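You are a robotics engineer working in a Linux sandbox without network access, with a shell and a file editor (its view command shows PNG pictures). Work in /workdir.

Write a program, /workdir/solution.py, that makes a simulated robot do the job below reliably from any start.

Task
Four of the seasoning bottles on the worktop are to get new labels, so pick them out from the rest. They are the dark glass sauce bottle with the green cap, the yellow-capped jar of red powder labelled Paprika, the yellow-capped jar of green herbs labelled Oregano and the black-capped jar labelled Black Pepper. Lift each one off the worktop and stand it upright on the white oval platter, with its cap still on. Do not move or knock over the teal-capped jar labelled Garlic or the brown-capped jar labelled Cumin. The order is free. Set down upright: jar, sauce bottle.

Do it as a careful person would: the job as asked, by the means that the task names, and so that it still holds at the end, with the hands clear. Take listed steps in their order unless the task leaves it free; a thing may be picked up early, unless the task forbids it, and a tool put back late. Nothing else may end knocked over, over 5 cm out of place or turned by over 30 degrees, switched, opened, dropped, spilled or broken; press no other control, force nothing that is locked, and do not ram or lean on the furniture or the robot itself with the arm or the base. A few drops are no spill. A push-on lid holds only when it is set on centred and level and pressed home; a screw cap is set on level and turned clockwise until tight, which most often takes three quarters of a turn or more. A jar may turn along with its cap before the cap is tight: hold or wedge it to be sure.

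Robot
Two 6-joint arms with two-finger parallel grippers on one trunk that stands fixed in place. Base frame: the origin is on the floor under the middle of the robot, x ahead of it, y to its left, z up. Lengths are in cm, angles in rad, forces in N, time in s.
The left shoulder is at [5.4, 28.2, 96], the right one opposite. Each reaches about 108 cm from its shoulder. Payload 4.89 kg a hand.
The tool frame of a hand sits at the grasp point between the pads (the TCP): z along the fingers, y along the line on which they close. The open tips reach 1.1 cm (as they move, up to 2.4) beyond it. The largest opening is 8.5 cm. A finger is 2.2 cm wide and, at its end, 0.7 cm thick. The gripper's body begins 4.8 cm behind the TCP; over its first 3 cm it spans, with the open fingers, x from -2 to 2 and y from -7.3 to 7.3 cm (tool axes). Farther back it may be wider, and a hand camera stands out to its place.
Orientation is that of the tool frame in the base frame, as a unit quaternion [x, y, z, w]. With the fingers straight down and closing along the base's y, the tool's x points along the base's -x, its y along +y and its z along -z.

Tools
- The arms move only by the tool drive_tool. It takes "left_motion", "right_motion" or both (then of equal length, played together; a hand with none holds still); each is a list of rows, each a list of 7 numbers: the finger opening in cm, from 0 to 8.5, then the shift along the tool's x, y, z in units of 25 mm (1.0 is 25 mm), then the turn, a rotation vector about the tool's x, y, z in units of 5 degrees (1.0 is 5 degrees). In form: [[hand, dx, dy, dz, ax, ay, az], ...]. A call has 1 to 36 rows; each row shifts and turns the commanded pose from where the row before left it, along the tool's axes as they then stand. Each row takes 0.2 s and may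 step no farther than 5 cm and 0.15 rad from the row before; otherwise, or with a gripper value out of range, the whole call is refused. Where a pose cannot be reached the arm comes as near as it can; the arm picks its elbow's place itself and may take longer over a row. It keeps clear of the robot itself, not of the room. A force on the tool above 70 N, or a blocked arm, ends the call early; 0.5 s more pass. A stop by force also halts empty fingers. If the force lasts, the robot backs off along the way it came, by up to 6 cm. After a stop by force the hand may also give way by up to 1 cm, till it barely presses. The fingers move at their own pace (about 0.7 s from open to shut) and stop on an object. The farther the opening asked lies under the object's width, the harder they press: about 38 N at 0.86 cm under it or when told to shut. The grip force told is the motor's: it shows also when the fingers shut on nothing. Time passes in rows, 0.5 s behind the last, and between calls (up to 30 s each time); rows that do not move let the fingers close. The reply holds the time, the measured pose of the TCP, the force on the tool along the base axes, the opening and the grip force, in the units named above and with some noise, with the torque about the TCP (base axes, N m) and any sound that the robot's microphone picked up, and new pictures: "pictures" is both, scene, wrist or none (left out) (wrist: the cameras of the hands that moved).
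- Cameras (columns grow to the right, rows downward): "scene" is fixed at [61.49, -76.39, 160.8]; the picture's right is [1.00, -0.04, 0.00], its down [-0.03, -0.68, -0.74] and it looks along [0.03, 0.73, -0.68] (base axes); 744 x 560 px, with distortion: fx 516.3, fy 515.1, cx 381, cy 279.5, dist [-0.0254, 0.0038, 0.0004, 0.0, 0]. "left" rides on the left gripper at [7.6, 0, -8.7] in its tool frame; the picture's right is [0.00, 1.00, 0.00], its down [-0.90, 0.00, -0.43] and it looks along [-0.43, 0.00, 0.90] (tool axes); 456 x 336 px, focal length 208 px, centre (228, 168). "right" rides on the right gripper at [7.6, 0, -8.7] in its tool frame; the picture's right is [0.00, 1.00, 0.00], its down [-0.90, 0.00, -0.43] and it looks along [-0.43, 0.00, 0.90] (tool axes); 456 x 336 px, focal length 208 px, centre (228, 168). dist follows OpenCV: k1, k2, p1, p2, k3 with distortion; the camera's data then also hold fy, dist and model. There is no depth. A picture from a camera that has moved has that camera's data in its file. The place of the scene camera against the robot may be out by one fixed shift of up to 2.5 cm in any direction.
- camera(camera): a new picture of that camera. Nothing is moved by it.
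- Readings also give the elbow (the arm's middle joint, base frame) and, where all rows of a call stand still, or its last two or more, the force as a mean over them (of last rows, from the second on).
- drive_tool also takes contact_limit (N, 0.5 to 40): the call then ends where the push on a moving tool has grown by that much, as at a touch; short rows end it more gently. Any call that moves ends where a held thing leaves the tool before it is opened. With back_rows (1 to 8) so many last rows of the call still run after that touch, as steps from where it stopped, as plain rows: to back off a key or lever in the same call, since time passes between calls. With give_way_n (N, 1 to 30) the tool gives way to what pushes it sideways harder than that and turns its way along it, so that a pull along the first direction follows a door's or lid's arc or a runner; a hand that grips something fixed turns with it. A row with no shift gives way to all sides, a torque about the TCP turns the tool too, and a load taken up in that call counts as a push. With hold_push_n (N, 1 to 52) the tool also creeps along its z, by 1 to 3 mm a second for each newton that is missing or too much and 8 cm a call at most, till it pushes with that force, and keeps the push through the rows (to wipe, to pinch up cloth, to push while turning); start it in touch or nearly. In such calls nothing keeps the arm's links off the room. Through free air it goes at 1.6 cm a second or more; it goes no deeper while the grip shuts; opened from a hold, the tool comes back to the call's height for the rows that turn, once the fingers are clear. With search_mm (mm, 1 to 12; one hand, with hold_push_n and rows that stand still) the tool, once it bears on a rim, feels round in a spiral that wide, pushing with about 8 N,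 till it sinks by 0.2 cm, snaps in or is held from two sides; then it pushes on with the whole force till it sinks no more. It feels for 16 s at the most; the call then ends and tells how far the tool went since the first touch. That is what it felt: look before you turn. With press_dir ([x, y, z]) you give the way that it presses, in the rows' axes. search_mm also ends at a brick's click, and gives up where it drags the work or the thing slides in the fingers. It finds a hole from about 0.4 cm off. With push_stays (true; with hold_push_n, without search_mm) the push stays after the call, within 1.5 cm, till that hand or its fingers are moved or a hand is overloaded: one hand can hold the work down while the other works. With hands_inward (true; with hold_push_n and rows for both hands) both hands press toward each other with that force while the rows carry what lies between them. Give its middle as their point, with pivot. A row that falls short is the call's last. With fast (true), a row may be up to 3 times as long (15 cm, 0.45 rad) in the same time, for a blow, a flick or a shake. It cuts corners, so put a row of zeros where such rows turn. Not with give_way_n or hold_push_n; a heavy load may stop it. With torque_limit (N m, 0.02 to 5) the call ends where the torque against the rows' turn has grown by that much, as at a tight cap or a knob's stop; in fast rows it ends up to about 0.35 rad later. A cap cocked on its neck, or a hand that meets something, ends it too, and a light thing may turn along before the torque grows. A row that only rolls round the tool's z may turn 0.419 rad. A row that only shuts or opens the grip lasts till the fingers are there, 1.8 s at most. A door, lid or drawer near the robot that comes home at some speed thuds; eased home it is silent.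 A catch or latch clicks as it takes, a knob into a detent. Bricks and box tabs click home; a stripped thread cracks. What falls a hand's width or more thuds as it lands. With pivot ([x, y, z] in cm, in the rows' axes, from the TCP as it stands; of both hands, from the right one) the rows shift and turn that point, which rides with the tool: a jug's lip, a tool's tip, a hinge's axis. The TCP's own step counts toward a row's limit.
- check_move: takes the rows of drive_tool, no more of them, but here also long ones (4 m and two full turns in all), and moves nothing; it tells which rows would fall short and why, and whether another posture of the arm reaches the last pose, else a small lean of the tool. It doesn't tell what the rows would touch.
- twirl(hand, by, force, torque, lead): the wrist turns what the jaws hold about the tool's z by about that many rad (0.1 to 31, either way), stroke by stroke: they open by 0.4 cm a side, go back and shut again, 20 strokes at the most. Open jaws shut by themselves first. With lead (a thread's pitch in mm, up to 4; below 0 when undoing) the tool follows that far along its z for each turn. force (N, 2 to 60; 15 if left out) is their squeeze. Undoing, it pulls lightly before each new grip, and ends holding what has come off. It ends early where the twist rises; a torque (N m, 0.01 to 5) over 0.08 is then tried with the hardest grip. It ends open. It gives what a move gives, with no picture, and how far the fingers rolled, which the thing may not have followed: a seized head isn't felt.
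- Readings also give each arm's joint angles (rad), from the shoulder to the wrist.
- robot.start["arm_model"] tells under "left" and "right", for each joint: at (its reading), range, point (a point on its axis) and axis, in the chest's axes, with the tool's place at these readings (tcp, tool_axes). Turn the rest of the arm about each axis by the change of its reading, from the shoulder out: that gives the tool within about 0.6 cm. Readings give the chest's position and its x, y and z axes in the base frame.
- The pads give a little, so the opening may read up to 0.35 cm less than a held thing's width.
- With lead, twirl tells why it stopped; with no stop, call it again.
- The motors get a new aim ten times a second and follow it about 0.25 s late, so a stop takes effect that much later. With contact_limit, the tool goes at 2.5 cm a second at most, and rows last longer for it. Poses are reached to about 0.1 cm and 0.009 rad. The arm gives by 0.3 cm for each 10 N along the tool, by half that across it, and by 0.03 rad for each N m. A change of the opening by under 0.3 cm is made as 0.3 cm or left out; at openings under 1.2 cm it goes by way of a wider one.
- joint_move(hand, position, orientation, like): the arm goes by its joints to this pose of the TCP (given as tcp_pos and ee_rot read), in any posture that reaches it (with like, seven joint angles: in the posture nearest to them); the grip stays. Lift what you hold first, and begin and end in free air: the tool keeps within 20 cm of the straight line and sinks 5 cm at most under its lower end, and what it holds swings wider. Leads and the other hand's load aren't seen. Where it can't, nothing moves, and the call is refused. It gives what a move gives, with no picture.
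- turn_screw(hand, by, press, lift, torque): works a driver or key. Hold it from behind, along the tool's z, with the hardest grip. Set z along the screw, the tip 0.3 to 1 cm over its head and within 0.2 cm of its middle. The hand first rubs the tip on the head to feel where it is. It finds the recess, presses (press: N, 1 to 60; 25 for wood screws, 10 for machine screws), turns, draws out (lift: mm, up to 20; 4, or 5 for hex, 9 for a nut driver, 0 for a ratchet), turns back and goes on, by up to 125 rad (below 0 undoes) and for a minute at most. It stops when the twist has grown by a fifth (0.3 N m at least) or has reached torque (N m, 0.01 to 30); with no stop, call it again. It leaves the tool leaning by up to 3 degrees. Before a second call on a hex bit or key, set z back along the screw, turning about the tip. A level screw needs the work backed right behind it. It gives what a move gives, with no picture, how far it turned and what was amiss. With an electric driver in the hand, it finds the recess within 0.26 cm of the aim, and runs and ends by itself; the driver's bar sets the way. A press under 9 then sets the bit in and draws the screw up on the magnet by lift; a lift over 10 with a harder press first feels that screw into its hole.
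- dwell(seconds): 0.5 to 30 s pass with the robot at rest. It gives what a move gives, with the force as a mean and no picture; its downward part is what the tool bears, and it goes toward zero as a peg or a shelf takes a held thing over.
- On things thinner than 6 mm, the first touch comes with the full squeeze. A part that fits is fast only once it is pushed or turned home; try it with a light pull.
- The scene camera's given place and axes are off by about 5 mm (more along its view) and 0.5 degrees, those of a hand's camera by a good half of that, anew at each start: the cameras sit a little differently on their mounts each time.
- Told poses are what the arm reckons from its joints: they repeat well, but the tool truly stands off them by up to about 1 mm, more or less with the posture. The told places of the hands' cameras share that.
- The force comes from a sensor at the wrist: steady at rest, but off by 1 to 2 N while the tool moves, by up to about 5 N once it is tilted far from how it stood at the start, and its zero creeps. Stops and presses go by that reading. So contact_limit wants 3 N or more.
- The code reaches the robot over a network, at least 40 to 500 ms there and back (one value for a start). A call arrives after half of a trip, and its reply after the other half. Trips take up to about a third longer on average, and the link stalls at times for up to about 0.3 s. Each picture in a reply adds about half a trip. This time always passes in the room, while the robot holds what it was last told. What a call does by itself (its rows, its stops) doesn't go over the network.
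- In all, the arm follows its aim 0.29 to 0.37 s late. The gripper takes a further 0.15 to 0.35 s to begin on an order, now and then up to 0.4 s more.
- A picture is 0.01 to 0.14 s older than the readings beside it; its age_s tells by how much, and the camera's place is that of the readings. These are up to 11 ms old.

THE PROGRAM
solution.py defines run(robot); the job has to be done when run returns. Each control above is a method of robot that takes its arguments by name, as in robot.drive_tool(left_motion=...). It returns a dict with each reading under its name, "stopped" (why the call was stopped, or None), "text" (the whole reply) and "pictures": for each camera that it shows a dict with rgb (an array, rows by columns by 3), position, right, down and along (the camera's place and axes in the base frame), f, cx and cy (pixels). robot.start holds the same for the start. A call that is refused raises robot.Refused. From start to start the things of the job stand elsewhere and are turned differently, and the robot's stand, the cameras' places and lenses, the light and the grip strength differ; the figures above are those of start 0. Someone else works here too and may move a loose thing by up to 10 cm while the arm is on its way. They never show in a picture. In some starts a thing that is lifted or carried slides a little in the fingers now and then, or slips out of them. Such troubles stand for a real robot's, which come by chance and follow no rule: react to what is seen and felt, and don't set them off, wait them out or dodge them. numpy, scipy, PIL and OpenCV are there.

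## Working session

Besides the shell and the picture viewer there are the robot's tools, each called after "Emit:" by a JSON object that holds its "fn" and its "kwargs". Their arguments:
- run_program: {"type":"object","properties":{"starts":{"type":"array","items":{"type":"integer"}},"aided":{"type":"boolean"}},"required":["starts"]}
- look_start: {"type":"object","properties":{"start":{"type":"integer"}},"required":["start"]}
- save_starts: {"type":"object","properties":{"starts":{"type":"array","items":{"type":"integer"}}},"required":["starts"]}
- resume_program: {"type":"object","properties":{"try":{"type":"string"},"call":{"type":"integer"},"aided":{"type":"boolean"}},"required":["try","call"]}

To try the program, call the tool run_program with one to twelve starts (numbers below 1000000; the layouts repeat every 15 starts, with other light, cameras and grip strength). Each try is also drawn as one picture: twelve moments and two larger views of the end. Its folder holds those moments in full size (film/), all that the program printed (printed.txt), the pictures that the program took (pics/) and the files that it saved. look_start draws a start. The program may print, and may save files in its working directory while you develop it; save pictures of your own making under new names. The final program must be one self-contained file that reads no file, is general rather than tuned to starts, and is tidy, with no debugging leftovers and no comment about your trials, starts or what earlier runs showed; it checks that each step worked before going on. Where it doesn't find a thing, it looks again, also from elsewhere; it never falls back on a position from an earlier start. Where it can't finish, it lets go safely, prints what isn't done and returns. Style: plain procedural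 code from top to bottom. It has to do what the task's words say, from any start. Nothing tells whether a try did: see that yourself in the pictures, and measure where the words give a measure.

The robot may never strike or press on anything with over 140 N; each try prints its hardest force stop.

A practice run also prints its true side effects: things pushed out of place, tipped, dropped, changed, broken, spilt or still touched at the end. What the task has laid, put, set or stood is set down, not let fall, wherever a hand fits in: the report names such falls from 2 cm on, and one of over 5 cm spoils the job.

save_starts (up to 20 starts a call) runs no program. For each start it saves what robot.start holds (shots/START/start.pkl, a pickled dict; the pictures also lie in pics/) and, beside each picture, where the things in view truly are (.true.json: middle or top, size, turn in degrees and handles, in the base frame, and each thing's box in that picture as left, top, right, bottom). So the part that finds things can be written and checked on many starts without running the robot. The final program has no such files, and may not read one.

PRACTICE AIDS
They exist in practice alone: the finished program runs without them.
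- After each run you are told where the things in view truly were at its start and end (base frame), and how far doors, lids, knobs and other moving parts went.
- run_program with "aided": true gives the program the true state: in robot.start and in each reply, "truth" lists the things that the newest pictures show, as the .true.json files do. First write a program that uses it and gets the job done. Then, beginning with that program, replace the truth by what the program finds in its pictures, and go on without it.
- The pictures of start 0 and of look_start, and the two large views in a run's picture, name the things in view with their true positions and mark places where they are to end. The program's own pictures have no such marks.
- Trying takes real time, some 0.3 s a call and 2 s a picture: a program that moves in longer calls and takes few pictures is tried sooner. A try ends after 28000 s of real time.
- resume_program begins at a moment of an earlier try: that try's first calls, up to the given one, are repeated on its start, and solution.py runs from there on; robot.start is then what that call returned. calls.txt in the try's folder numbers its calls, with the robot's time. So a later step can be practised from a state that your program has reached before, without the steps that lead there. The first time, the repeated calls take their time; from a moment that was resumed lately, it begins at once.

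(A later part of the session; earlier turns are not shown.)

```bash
def grip_width(state, plan):
    """The opening of the fingers, or 0 if the bottle has left them."""
    width, stopped = state['reading'][plan['hand'] + '_gripper_width'], state['reading']['stopped'] or ''
    return 0 if 'left the tool' in stopped or width < 2 * plan['thing']['cap'] - 0.6 else width


def holds_body(state, plan):
    return -0.26 < grip_width(state, plan) - 2 * plan['thing']['radius'] < 0.3


def grip_bottle(robot, state, world, plan):
    """Looks from above, lowers the fingers around the bottle and shuts them; gives what went wrong, or None."""
    hand, thing, opening, pick = plan['hand'], plan['thing'], plan['opening'], plan['pick']
    if not reach_out(robot, state, hand, at_height(pick, plan['height']), opening):
        return 'the hand did not get there'
    view = take_view(robot, state, hand)
    caps = find_caps(view)
    if any(has_moved(view, caps, other, world) for other in others(world, thing)):
        return 'another bottle is no longer where it was'
    if thing['bearing'] is None:
        foot = sighted_foot(caps, thing, world['platter'])
        if foot is None:
            return 'it is no longer where it was'
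        pick[:2] += (foot - thing['foot'])[:2]
    if not (drive(robot, state, hand, [at_height(pick, plan['height'] - 5)], opening, step=2.5)
            and drive(robot, state, hand, [pick], opening, step=0.5, contact_limit=6)):
        return 'the fingers met something on their way down'
    set_fingers(robot, state, hand, SHUT)
    return None if holds_body(state, plan) else 'the grip missed'


def lower(robot, state, plan, pose):
    """Lowers the held bottle towards pose until it bears on something; tells whether that is the surface under pose."""
    hand = plan['hand']
    drive(robot, state, hand, [pose + 1.5 * UP], SHUT, step=0.6, contact_limit=5)
    if grip_width(state, plan):
        drive(robot, state, hand, [pose - 1.5 * UP], SHUT, step=0.25, contact_limit=4)
    return bool(grip_width(state, plan) and state['reading']['stopped'] and current_pose(state, hand)[2] < pose[2] + 5.5)


def deliver(robot, state, world, plan):
    """Carries the lifted bottle over its place and lowers it there; gives what went wrong, or None."""
    hand, thing = plan['hand'], plan['thing']
    if not drive(robot, state, hand, [at_height(plan['place'], plan['height'])], SHUT, step=3.0, picture=True):
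        return 'it did not get to its place'
    held = dict(thing, foot=plan['goal'] + (plan['height'] - plan['place'][2]) * UP[:3], bearing=None)
    if plan['final'] and not platter_stays(without(take_view(robot, state, hand), others(world, thing) + [held]), world['platter']):
        return 'the platter is no longer where it was'
    return None if lower(robot, state, plan, plan['place']) else 'it did not come to rest at its place'


def let_go(robot, state, plan):
    """Opens the fingers, withdraws straight up and takes a picture."""
    hand, opening = plan['hand'], plan['opening'] - 0.6
    set_fingers(robot, state, hand, max(opening, state['reading'][hand + '_gripper_width']))
    pose = current_pose(state, hand)
    drive(robot, state, hand, [at_height(pose, max(pose[2], plan['height']))], opening, step=2.5, picture=True)


def carry_bottle(robot, state, world, plan):
    """Lifts the gripped bottle gently and delivers it, or else puts it back; gives what went wrong, or None."""
    hand, above = plan['hand'], at_height(plan['pick'], plan['height'])
    if drive(robot, state, hand, [above], SHUT, step=0.6, contact_limit=9) and holds_body(state, plan):
        trouble = deliver(robot, state, world, plan)
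        if trouble and grip_width(state, plan):
            drive(robot, state, hand, [at_height(current_pose(state, hand), plan['height']), above], SHUT, step=2.0)
    else:
        trouble = 'it slid or caught as it was lifted'
    if trouble and not grip_width(state, plan):
        return 'it slipped out of the fingers'
    if trouble:
        lower(robot, state, plan, plan['pick'])
    return trouble


def move_bottle(robot, state, world, plan):
    """Carries out a plan; tells whether the bottle is then seen standing on the platter."""
    hand, thing = plan['hand'], plan['thing']
    trouble = grip_bottle(robot, state, world, plan) or carry_bottle(robot, state, world, plan)
    let_go(robot, state, plan)
    if plan['final'] and not trouble:
        foot = sighted_foot(find_caps(take_view(robot, state, hand)), dict(thing, foot=plan['goal']), world['platter'])
        if foot is not None:
            thing['foot'] = foot
            return True
        trouble = 'it is not seen standing where it was set down'
    if trouble:
        print(f"The {thing['name']}: {trouble}. Looking again.")
        state['arms'][hand]['failed_poses'] += [plan['pick'], plan['place']]
    return False


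# The job

def report(world):
    if world is None:
        print('Not done: the platter was not found.')
        return
    faults = [f"the {kind['name']} was not found" for kind in missing_kinds(world['things'])]
    faults += [f"the {thing['name']} does not stand on the platter"
               for thing in world['things'] if thing['wanted'] and not is_placed(world, thing)]
    print(f"Not done: {'; '.join(faults)}." if faults else 'All four bottles stand on the platter.')


def run(robot):
    state = dict(reading=robot.start, arms={hand: measure_arm(robot.start, hand) for hand in PARK})
    world = survey(robot, state)
    for _ in range(ROUNDS):
        plan = world and choose_plan(state, world)
        if not plan:
            break
        while plan and move_bottle(robot, state, world, plan):
            plan = choose_plan(state, world)
        world = survey(robot, state)
    for hand in PARK:
        park(robot, state, hand)
    report(world)
E
cat > hook.py <<'E'


_run, _move, _survey, _lower, _grip = run, move_bottle, survey, lower, grip_bottle


def move_bottle(robot, state, world, plan):
    t = plan['thing']
    print('  plan', t['colour'], 'lying' if t['bearing'] is not None else '', 'final' if plan['final'] else 'PREP', plan['hand'], np.round(plan['pick'][:3], 1), np.degrees(plan['pick'][3:]).round(), np.round(plan['place'][:3], 1), np.degrees(plan['place'][3:]).round(), 'h %.1f open %.1f' % (plan['height'], plan['opening']))
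    done = _move(robot, state, world, plan)
    if done:
        print('     placed off', np.round(t['foot'] - plan['goal'], 2))
    return done


def survey(robot, state):
    w = _survey(robot, state)
    print('  survey', w and (len(w['views']), np.round(w['platter'], 2).tolist(), [(t['colour'], *np.round(t['foot'][:2], 1).tolist(), round(float(t['evidence']), 1), *([] if t['bearing'] is None else ['LYING', round(np.degrees(t['bearing']))])) for t in w['things']]))
    return w


def lower(robot, state, plan, pose):
    ok = _lower(robot, state, plan, pose)
    print('     lowered', ok, np.round(current_pose(state, plan['hand']) - pose, 2)[:3], grip_width(state, plan))
    return ok


def grip_bottle(robot, state, world, plan):
    before = plan['pick'].copy()
    trouble = _grip(robot, state, world, plan)
    print('     grip', np.round(plan['pick'] - before, 2)[:2], state['reading'][plan['hand'] + '_gripper_width'], state['reading'][plan['hand'] + '_grasp_force'])
    return trouble


def run(robot):
    import pickle, sys
    out = sys.stdout
    sys.stdout = open('log.txt', 'w', buffering=1)
    record = []

    class Spy:
        start = robot.start
        def __getattr__(self, name):
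            if name == 'Refused':
                return robot.Refused
            def call(**kw):
                r = getattr(robot, name)(**kw)
                record.append((name, kw, r))
                h = 'left' if 'left_motion' in kw else 'right'
                for l in r['text'].split('\n'):
                    if 'heard' in l or 'out of reach' in l or 'left the tool' in l:
                        print('NOTE', len(record), r['time'], r[h + '_tcp_pos'], l[:110])
                return r
            return call
    try:
        _run(Spy())
    finally:
        sys.stdout = out
        pickle.dump((robot.start, record), open('record.pkl', 'wb'))
        print(''.join(l[:160].rstrip() + '\n' for l in open('log.txt') if l[:1] != ' '))
E
cat > lietest3.py <<'E'
import pickle,numpy as np,core as C,time
for d in pickle.load(open('lying.pkl','rb')):
    w=d['after']; things=[dict(t) for t in w['things']]; txt=''
    ys=[t for t in things if t['colour']=='yellow']
    for kind in (C.KINDS[0],C.KINDS[2],C.KINDS[5]):
        t0=time.time()
        f=C.find_lying([C.without(v,things) for v in w['views']],w['platter'],kind)
        t=[t for t in d['lying'] if t['colour']==kind['colour']]
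        if f and t:
            t=t[0]; a=C.level_direction(t['bearing']); e=f['foot']+4.6*C.level_direction(f['bearing'])-t['foot']-4.6*a
            txt+=' | %s %.1f e %.1f %.1f %.0f'%(kind['colour'],f['evidence'],e@a,e@[-a[1],a[0],0],(np.degrees(f['bearing']-t['bearing'])+180)%360-180)
        elif f: txt+=' | FALSE %s %.1f %s'%(kind['colour'],f['evidence'],f['foot'].round())
        elif t: txt+=' | MISSED %s'%kind['colour']
        if f: things.append(f)
    f=C.find_lying([C.without(v,things) for v in w['views']],w['platter'],kind)
    print(d['run'][9:],txt,'| leftover',f and (round(float(f['evidence']),1),f['foot'].round()),'%.1fs'%(time.time()-t0))
E
python3 lietest3.py
```

```text
start0  | yellow 4.9 e 0.0 -0.1 -2 | black 4.7 e 0.1 0.0 1 | leftover None 4.6s
start1  | yellow 5.4 e -0.1 -0.1 -1 | black 4.3 e -0.3 -0.2 -2 | leftover None 4.3s
start2  | yellow 5.5 e 0.1 -0.1 2 | green 4.0 e 0.4 -0.2 1 | black 4.7 e 0.4 0.1 0 | leftover (3.6, array([ 92., -18.,  92.])) 5.0s
start10  | yellow 5.2 e -0.1 0.0 -2 | green 3.9 e -0.2 -0.4 6 | black 4.7 e 0.3 -0.2 0 | leftover None 5.0s
start12  | yellow 5.2 e 0.2 0.1 -4 | leftover None 4.6s
start13  | yellow 4.8 e -0.0 0.4 -2 | black 4.3 e 0.4 -0.1 -1 | leftover (3.4, array([90., -4., 92.])) 4.8s
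start3  | yellow 5.2 e 0.1 0.1 -1 | green 3.9 e 0.3 -0.1 3 | black 5.0 e 0.3 -0.0 1 | leftover None 4.8s
start4  | FALSE yellow 3.9 [ 82. -21.  93.] | green 4.0 e 0.2 0.0 0 | FALSE black 3.6 [ 92. -18.  92.] | leftover None 4.6s
start5  | yellow 5.4 e 0.1 0.1 0 | black 4.7 e -0.0 0.2 -1 | leftover None 5.1s
start6  | yellow 5.1 e -0.2 -0.1 0 | green 3.8 e 0.0 0.1 1 | black 4.4 e -0.1 0.0 -5 | leftover None 4.1s
start7  | yellow 5.5 e -0.1 -0.1 1 | black 4.8 e -0.1 0.2 0 | leftover None 4.7s
start9  | yellow 5.0 e 0.0 0.0 4 | green 3.3 e 0.4 -0.3 2 | black 5.2 e 0.3 0.0 2 | leftover (3.6, array([ 92., -18.,  92.])) 4.7s
```

```bash
cd /workdir && wc -l core.py hook.py && sed -n 1,380p core.py
```

```text
  831 core.py
   59 hook.py
  890 total
"""Stands the sauce bottle and the paprika, oregano and pepper jars on the platter.

Lengths are in cm and angles in rad, in the base frame. A pose of a hand is (x, y, z, heading, tilt): the fingers
close on a level line across the heading and lean by the tilt towards it, with the camera on the side behind.
A bottle is given by the middle of its foot and, if it lies on its side, by the bearing from its foot to its cap.
"""
import cv2
import numpy as np
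from scipy.ndimage import distance_transform_edt, median_filter
from scipy.optimize import least_squares
from scipy.spatial.transform import Rotation

WORKTOP = 90.0
RIM_AXES, WELL_AXES = np.array([18.0, 12.3]), np.array([9.55, 6.6])
RIM_HEIGHT, WELL_HEIGHT = 2.8, 0.6
SLOTS = [(-6.4, 0.0), (0.0, -3.6), (0.0, 3.6), (6.4, 0.0)]
SPARE_SLOTS = [(6.6 * np.cos(angle), 3.8 * np.sin(angle)) for angle in np.radians(np.arange(0, 360, 22.5))] + [(0, 0)]

JAR = dict(height=10.3, radius=2.15, cap=1.95, depth=2.9, deepest=3.9)
BOTTLE = dict(height=12.9, radius=2.35, cap=1.4, depth=4.3, deepest=4.3)
KINDS = [dict(JAR, name='first yellow-capped jar', colour='yellow', wanted=True),
         dict(JAR, name='second yellow-capped jar', colour='yellow', wanted=True),
         dict(BOTTLE, name='sauce bottle', colour='green', wanted=True),
         dict(JAR, name='garlic jar', colour='teal', wanted=False),
         dict(JAR, name='cumin jar', colour='brown', wanted=False),
         dict(JAR, name='pepper jar', colour='black', wanted=True)]

PARK = dict(left=(38, 52, 122, 0, 0), right=(38, -52, 122, 0, 0))
LOOKOUTS = dict(left=[(64, 36, 124, 0, 0.1), (74, 36, 120, 1.1, 0.1), (76, 14, 119, -1.1, 0.15), (66, 8, 123, 0, 0.15)],
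                right=[(67, -36, 124, 0, 0.1), (75, -28, 119, -1.1, 0.15), (74, -20, 120, 1.1, 0.1),
                       (76, -4, 118, 1.2, 0.2), (66, -10, 123, 0, 0.15)])
LOOKOUT_SHIFTS = [(0, 0, 0, 0, 0), (-2, 6, -3, 0.35, 0), (0, -6, -4, -0.35, 0)]
HEADINGS = np.radians(np.arange(-240, 241, 7.5))
STANDING_LEANS = np.radians([0, 10, 20, 30, -10, -20, -30, -37, -45])
LYING_LEANS = np.radians([45, 55, 65, 77, 90, 105, 120, 135])
UP = np.array([0, 0, 1.0, 0, 0])
OPEN, SHUT = 8.5, 0.0
HEADROOM = 3.6
CAP_CELL, BODY_CELL = 0.15, 0.2
ROUNDS = 12


# The arms and the room that they take up

def level_direction(bearing):
    return np.array([np.cos(bearing), np.sin(bearing), 0.0])


def axes_of(heading, tilt):
    ch, sh, ct, st = np.broadcast_arrays(np.cos(heading), np.sin(heading), np.cos(tilt), np.sin(tilt))
    x = np.stack([-ch * ct, -sh * ct, -st], -1)
    y = np.stack([-sh, ch, 0 * ch], -1)
    return np.stack([x, y, np.cross(x, y)], -1)


def at_height(poses, height):
    raised = np.array(poses, float)
    raised[..., 2] = height
    return raised


def measure_arm(start, hand):
    model = start['arm_model'][hand]
    point, axis = np.array(model['point']), np.array(model['axis'])
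    base = np.array([point[0, 0], point[0, 1], point[1, 2]])
    return dict(base=base + start['chest position'],
                side=(point[5] - base) @ axis[1],
                upper=np.linalg.norm(np.cross(point[3] - point[1], axis[1])),
                fore=np.linalg.norm(np.cross(point[4] - point[3], axis[1])),
                wrist=abs((point[6] - point[5]) @ axis[5]),
                tool=abs((model['tcp'] - point[5]) @ axis[6]),
                heading=0.0, camera_error=np.zeros(6), failed_poses=[])


def posture(arm, poses):
    """The reach to spare at each pose (below 0 where it can't be taken), and points along the arm's links."""
    axes = axes_of(poses[..., 3], poses[..., 4])
    along = axes[..., 2]
    head = poses[..., :3] - arm['tool'] * along
    out = head - arm['base']
    bearing = np.arctan2(out[..., 1], out[..., 0]) - np.arcsin(arm['side'] / np.hypot(out[..., 0], out[..., 1]).clip(15))
    hinge = np.stack([-np.sin(bearing), np.cos(bearing), 0 * bearing], -1)
    neck = np.cross(along, hinge)
    bend = np.linalg.norm(neck, axis=-1)
    neck = neck / bend[..., None]
    knuckle = head - arm['wrist'] * neck
    wrist = knuckle - arm['side'] * hinge
    span = np.linalg.norm(wrist - arm['base'], axis=-1)
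    line = (wrist - arm['base']) / span[..., None]
    ahead = (span ** 2 + arm['upper'] ** 2 - arm['fore'] ** 2) / (2 * span)
    rise = np.sqrt(np.maximum(arm['upper'] ** 2 - ahead ** 2, 0))
    elbow = arm['base'] + ahead[..., None] * line + rise[..., None] * np.cross(line, hinge)
    roll = np.arctan2(-(neck * axes[..., 1]).sum(-1), -(neck * axes[..., 0]).sum(-1))
    in_range = (np.abs(roll) < 2.95) & (np.abs(poses[..., 3] - bearing) < 3.05) & (bend > 0.6)
    links = [head + 6 * along, head, (head + knuckle) / 2, knuckle, (knuckle + wrist) / 2, wrist - 0.2 * arm['side'] * hinge]
    links += [wrist + share * (elbow - wrist) for share in (0, 0.15, 0.3, 0.45, 0.6)]
    return np.where(in_range, arm['upper'] + arm['fore'] - span, -1), np.stack(links, -2)


def hand_spheres(opening):
    """Spheres (x, y, z, radius) in the tool frame that cover the gripper and its camera."""
    half = opening / 2
    spheres = [(7.6, 0, -8.7, 2.5), (4.5, 0, -10.5, 1.5), (0, 0, -8.0, 3.2), (0, 0, -11.5, 4.5), (0, 0, -15.0, 4.6)]
    spheres += [(-4.3, y, z, 2.4) for y in (-1, 1) for z in (-9.5, -12.5)]
    finger = [(0.7, half + 0.45, 1.8, 0.55), (0.7, half + 0.45, 0.9, 0.55), (0.7, half + 0.45, 0.0, 0.55),
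              (0.6, half + 0.7, -1.0, 0.8), (1.0, half + 0.8, -2.6, 1.0), (0.7, half + 2.3, -3.1, 0.9),
              (0.7, half + 2.5, -4.5, 0.95), (0.7, 5.9, -6.0, 1.1), (0.7, 6.1, -7.8, 1.2), (1.0, 2.8, -5.0, 1.2)]
    spheres += [(i * x, j * y, z, radius) for x, y, z, radius in finger for i in (-1, 1) for j in (-1, 1)]
    return np.array(spheres)


def clearance(arm, poses, opening, posts):
    """The least gap, at each pose, between the arm and upright posts (x, y, top, radius) or the worktop.

    The fingertips count against the worktop only where they would touch it.
    """
    spheres = hand_spheres(opening)
    links = posture(arm, poses)[1]
    centres = poses[..., None, :3] + spheres[:, :3] @ np.swapaxes(axes_of(poses[..., 3], poses[..., 4]), -1, -2)
    centres = np.concatenate([centres, links], -2)
    radii = np.concatenate([spheres[:, 3], np.full(links.shape[-2], 6.5)])
    above = centres[..., 2] - radii - WORKTOP
    gap = np.where((radii < 0.6) & (above > 0.3), np.inf, above).min(-1)
    for x, y, top, radius in posts:
        aside = np.maximum(np.hypot(centres[..., 0] - x, centres[..., 1] - y) - radius, 0)
        gap = np.minimum(gap, (np.hypot(aside, np.maximum(centres[..., 2] - top, 0)) - radii).min(-1))
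    return gap


# Moving

def tool_frame(state, hand):
    reading = state['reading']
    return np.array(reading[hand + '_tcp_pos'], float), Rotation.from_quat(reading[hand + '_ee_rot']).as_matrix()


def current_pose(state, hand):
    place, axes = tool_frame(state, hand)
    heading = np.arctan2(-axes[0, 1], axes[1, 1])
    heading += 2 * np.pi * np.round((state['arms'][hand]['heading'] - heading) / (2 * np.pi))
    return np.array([*place, heading, np.arctan2(-axes[2, 0], -axes[2, 2])])


def send_rows(robot, state, hand, rows, picture=False, **options):
    """Plays rows on one hand; tells whether they ran to their end."""
    try:
        state['reading'] = robot.drive_tool(**{hand + '_motion': rows}, pictures='wrist' if picture else 'none', **options)
    except robot.Refused as reason:
        print(f'A move of the {hand} hand was refused: {reason}')
        return False
    return not state['reading']['stopped']


def drive(robot, state, hand, goals, opening, step=4.0, picture=False, **options):
    """Moves a hand straight through the poses; tells whether it arrived."""
    path = [current_pose(state, hand)]
    for goal in np.array(goals, float):
        change = goal - path[-1]
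        count = int(max(np.linalg.norm(change[:3]) / step, np.linalg.norm(change[3:]) / 0.135)) + 1
        path += list(np.linspace(path[-1], goal, count + 1)[1:])
    path = path[1:] + [path[-1]] * picture
    while path:
        stretch, path = np.array(path[:36]), path[36:]
        place, axes = tool_frame(state, hand)
        rows = []
        for pose in stretch:
            next_axes = axes_of(pose[3], pose[4])
            turn = Rotation.from_matrix(axes.T @ next_axes).as_rotvec(degrees=True)
            rows.append([float(v) for v in (opening, *(axes.T @ (pose[:3] - place) / 2.5), *(turn / 5))])
            place, axes = pose[:3], next_axes
        ran = send_rows(robot, state, hand, rows, picture and not path, **options)
        state['arms'][hand]['heading'] = (stretch[:, 3].min() + stretch[:, 3].max()) / 2
        miss = current_pose(state, hand) - stretch[-1]
        if not ran or np.linalg.norm(miss[:3]) > 1.0 or np.linalg.norm(miss[3:]) > 0.06:
            return False
    return True


def set_fingers(robot, state, hand, opening):
    send_rows(robot, state, hand, [[opening, 0, 0, 0, 0, 0, 0]])


def park(robot, state, hand):
    if np.abs(current_pose(state, hand) - PARK[hand]).max() > 1:
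        travel(robot, state, hand, PARK[hand], OPEN)


def travel(robot, state, hand, goal, opening, picture=False):
    """Moves an empty hand through free air, bowing the way towards the shoulder as far as the reach needs."""
    arm = state['arms'][hand]
    way = np.linspace(current_pose(state, hand), goal, 13)
    inward = np.zeros_like(way)
    inward[:, :2] = arm['base'][:2] - way[:, :2]
    inward *= (np.abs(np.sin(np.linspace(0, np.pi, 13))) ** 0.7 / np.linalg.norm(inward, axis=1))[:, None]
    pull = next((pull for pull in range(0, 40, 2) if posture(arm, way + pull * inward)[0][1:-1].min() > 0.8), 0)
    return drive(robot, state, hand, (way + pull * inward)[1:] if pull else [goal], opening, picture=picture)


def reach_out(robot, state, hand, goal, opening):
    """Parks the other hand, then brings this one to a pose in free air and takes a picture there."""
    park(robot, state, 'left' if hand == 'right' else 'right')
    return travel(robot, state, hand, goal, opening, picture=True)


# Pictures

def project(view, points):
    offset = np.asarray(points, float) - view['position']
    depth = np.maximum(offset @ view['along'], 0.5)
    return np.stack([view['cx'] - 0.5 + view['f'] * (offset @ view['right']) / depth,
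                     view['cy'] - 0.5 + view['f'] * (offset @ view['down']) / depth], -1)


def blank_out(free, view, corners):
    cv2.fillConvexPoly(free, cv2.convexHull(project(view, corners).round().astype(np.int32)), 0)


def corrected(view, error):
    """The view with its camera shifted and turned on its mount by error (tool axes)."""
    turn = Rotation.from_rotvec(view['tool'] @ error[3:]).as_matrix()
    told = view['told']
    return dict(view, position=told['position'] + view['tool'] @ error[:3],
                **{axis: turn @ told[axis] for axis in ('right', 'down', 'along')})


def take_view(robot, state, hand):
    """The newest picture of a hand's camera, with a mask of what its fingers leave free."""
    picture = (state['reading'].get('pictures') or {}).get(hand) or robot.camera(camera=hand)['pictures'][hand]
    place, axes = tool_frame(state, hand)
    opening = state['reading'][hand + '_gripper_width']
    half, tip = opening / 2, 2.5 - 1.3 * (max(opening, 0) / OPEN) ** 2.5
    free = np.zeros(picture['rgb'].shape[:2], np.uint8)
    free[2:int(project(picture, place + axes @ [-2.2, 0, -4.6])[1]), 2:-2] = 1
    pad = [(1.2, half - 0.1, tip), (1.2, half + 1.0, tip), (1.2, half + 1.6, tip - 4), (1.2, half - 0.1, tip - 4)]
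    linkage = [(2.0, half - 0.1, tip - 3.8), (1.8, half + 3.3, tip - 4.1), (1.8, 7.4, -7.0), (2.0, 0.9, -5.6)]
    for part in (pad, linkage):
        for side in (-1, 1):
            corners = np.array([(x * back, y * side, z) for x, y, z in part for back in (-1, 1)])
            blank_out(free, picture, place + corners @ axes.T)
    return corrected(dict(picture, told=picture, hand=hand, tool=axes, free=free), state['arms'][hand]['camera_error'])


def without(view, things):
    """The view with these bottles masked out."""
    free = view['free'].copy()
    for thing in things:
        axis = UP[:3] if thing['bearing'] is None else level_direction(thing['bearing'])
        rim = circle(np.zeros(3), thing['radius'] + 0.3, count=12)
        rim = rim if thing['bearing'] is None else rim[:, :2] @ [np.cross(axis, UP[:3]), UP[:3]]
        blank_out(free, view, thing['foot'] + np.concatenate([rim, rim + thing['height'] * axis]))
    return dict(view, free=free)


def sample(view, points):
    """The colours at a two-dimensional array of points, and which of them are seen well."""
    spots = project(view, points).astype(np.float32)
    rgb = cv2.remap(view['rgb'], spots, None, cv2.INTER_LINEAR, borderMode=cv2.BORDER_REPLICATE)
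    offset = view['position'] - points
    steep = np.hypot(offset[..., 0], offset[..., 1]) < 1.45 * offset[..., 2]
    return rgb.astype(np.float32), (cv2.remap(view['free'], spots, None, cv2.INTER_NEAREST) * steep).astype(np.float32)


def level_grid(xs, ys, height):
    return np.stack(np.broadcast_arrays(xs[:, None], ys[None, :], height), -1)


def circle(centre, semi_axes, angle=0.0, count=72):
    around = np.linspace(0, 2 * np.pi, count, endpoint=False)
    flat = np.stack([np.cos(around), np.sin(around)], -1) * semi_axes
    return centre + Rotation.from_euler('z', angle).apply(np.c_[flat, np.zeros(count)])


def edge_field(rgb):
    """Edge directions as doubled-angle vectors, whose length saturates at one."""
    gx, gy = np.gradient(cv2.GaussianBlur(np.log(rgb + 25), (0, 0), 0.7), axis=(0, 1))
    xx, yy, xy = [cv2.GaussianBlur(part.mean(-1), (0, 0), 0.9) for part in (gx * gx, gy * gy, gx * gy)]
    total = xx + yy + 0.012 ** 2
    return (xx - yy) / total, 2 * xy / total


# Finding the platter

def rim_points(platter, grow, count=72):
    return circle(np.array([*platter[:2], WORKTOP + RIM_HEIGHT]), RIM_AXES + grow, platter[2], count)


def platter_coordinates(platter, points):
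    cos, sin = np.cos(platter[2]), np.sin(platter[2])
    return (np.asarray(points)[..., :2] - platter[:2]) @ np.array([[cos, -sin], [sin, cos]])


def rim_distance(platter, points):
    local = platter_coordinates(platter, points)
    size = np.linalg.norm(local / RIM_AXES, axis=-1)
    return (size - 1) * size / np.linalg.norm(local / RIM_AXES ** 2, axis=-1).clip(1e-9)


def floor_height(platter, point):
    return WORKTOP + WELL_HEIGHT * (np.linalg.norm(platter_coordinates(platter, point) / RIM_AXES) < 1)


def rim_edges(view, platter, reach):
    """Points near the platter's rim where the picture steps from white to darker."""
    points = np.stack([rim_points(platter, grow) for grow in np.arange(-reach, reach, 0.08)], 1)
    rgb, free = sample(view, points)
    level = rgb.min(-1)
    drop = np.where(level[:, :-6] > 130, level[:, :-6] - level[:, 6:], 0)
    sure = (free.min(1) > 0) & (drop.max(1) > 35)
    return points[np.arange(len(points)), drop.argmax(1) + 3][sure]


def find_platter(views):
    """The platter's (x, y, angle) from its white oval, or None."""
    xs, ys = np.arange(40, 116, 0.5), np.arange(-80, 50, 0.5)
    white, count = 0, 0
    for view in views:
        rgb, free = sample(view, level_grid(xs, ys, WORKTOP + RIM_HEIGHT))
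        white, count = white + free * np.clip((rgb.min(-1) - 110) / 70, -1, 1), count + free
    white = white / np.maximum(count, 1)
    x, y = np.mgrid[-24:24.5:0.5, -24:24.5:0.5]
    best, platter = -np.inf, None
    for angle in np.radians(np.arange(0, 180, 7.5)):
        long, short = x * np.cos(angle) + y * np.sin(angle), y * np.cos(angle) - x * np.sin(angle)
        inside = np.hypot(long / RIM_AXES[0], short / RIM_AXES[1]) < 1
        around = np.hypot(long / (RIM_AXES[0] + 4), short / (RIM_AXES[1] + 4)) < 1
        match = cv2.filter2D(white, -1, np.float32(2.5 * inside - 1.5 * around), borderType=cv2.BORDER_CONSTANT)
        if match.max() > best:
            i, j = np.unravel_index(match.argmax(), match.shape)
            best, platter = match.max(), np.array([xs[i], ys[j], angle])
    for reach in (3.0, 1.2):
        edges = np.concatenate([rim_edges(view, platter, reach) for view in views])
        if len(edges) < 20:
            return None
        platter = least_squares(rim_distance, platter, loss='cauchy', f_scale=0.25, args=(edges,)).x
    return platter if (np.abs(rim_distance(platter, edges)) < 0.5).sum() >= max(20, 0.6 * len(edges)) else None


def platter_stays(view, platter):
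    """Whether the part of the rim that is in sight still runs where it did."""
    rgb, free = sample(view, np.stack([rim_points(platter, -1.2), rim_points(platter, 1.2)]))
    inside, outside = rgb.min(-1)[:, free.min(0) > 0]
    return ((inside > outside + 25) & (inside > 110)).sum() >= 0.72 * len(inside)


# Finding the standing bottles by their caps

def ring_score(rgb, free, radius):
    """How well the edges around each cell follow a circle."""
    size = int(radius / CAP_CELL) + 4
    x, y = np.mgrid[-size:size + 1, -size:size + 1] * CAP_CELL
    ring = np.exp(-0.5 * ((np.hypot(x, y) - radius) / 0.1) ** 2)
    ring /= ring.sum()
    waves = np.cos(2 * np.arctan2(y, x)), np.sin(2 * np.arctan2(y, x))
    score = sum(cv2.filter2D(part * free, -1, ring * wave) for part, wave in zip(edge_field(rgb), waves))
    return score * (cv2.filter2D(free, -1, ring, borderType=cv2.BORDER_CONSTANT) > 0.9)


def cap_colour(rgb):
    hue, saturation, value = cv2.cvtColor(np.float32([[rgb]]) / 255, cv2.COLOR_RGB2HSV)[0, 0]
    if 100 < hue < 170 and saturation > 0.12:
        return 'green'
    if saturation < 0.17 or (200 < hue < 250 and saturation < 0.35):
        return 'black' if value < 0.8 else None
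    if 38 < hue < 64 and saturation > 0.4:
        return 'yellow'
    if 12 < hue < 36 and saturation < 0.62:
        return 'brown'
    if 172 < hue < 200 and saturation > 0.28:
        return 'teal'
    return None


def find_caps(view):
    """Plain discs of a cap's size and colour on the level of the cap tops."""
    xs, ys = np.arange(48, 110, CAP_CELL), view['position'][1] + np.arange(-45, 45, CAP_CELL)
    caps = []
    for shape in (JAR, BOTTLE):
        grid = level_grid(xs, ys, WORKTOP + shape['height'])
        rgb, free = sample(view, grid)
        score = ring_score(rgb, free, shape['cap'] - 0.1)
```

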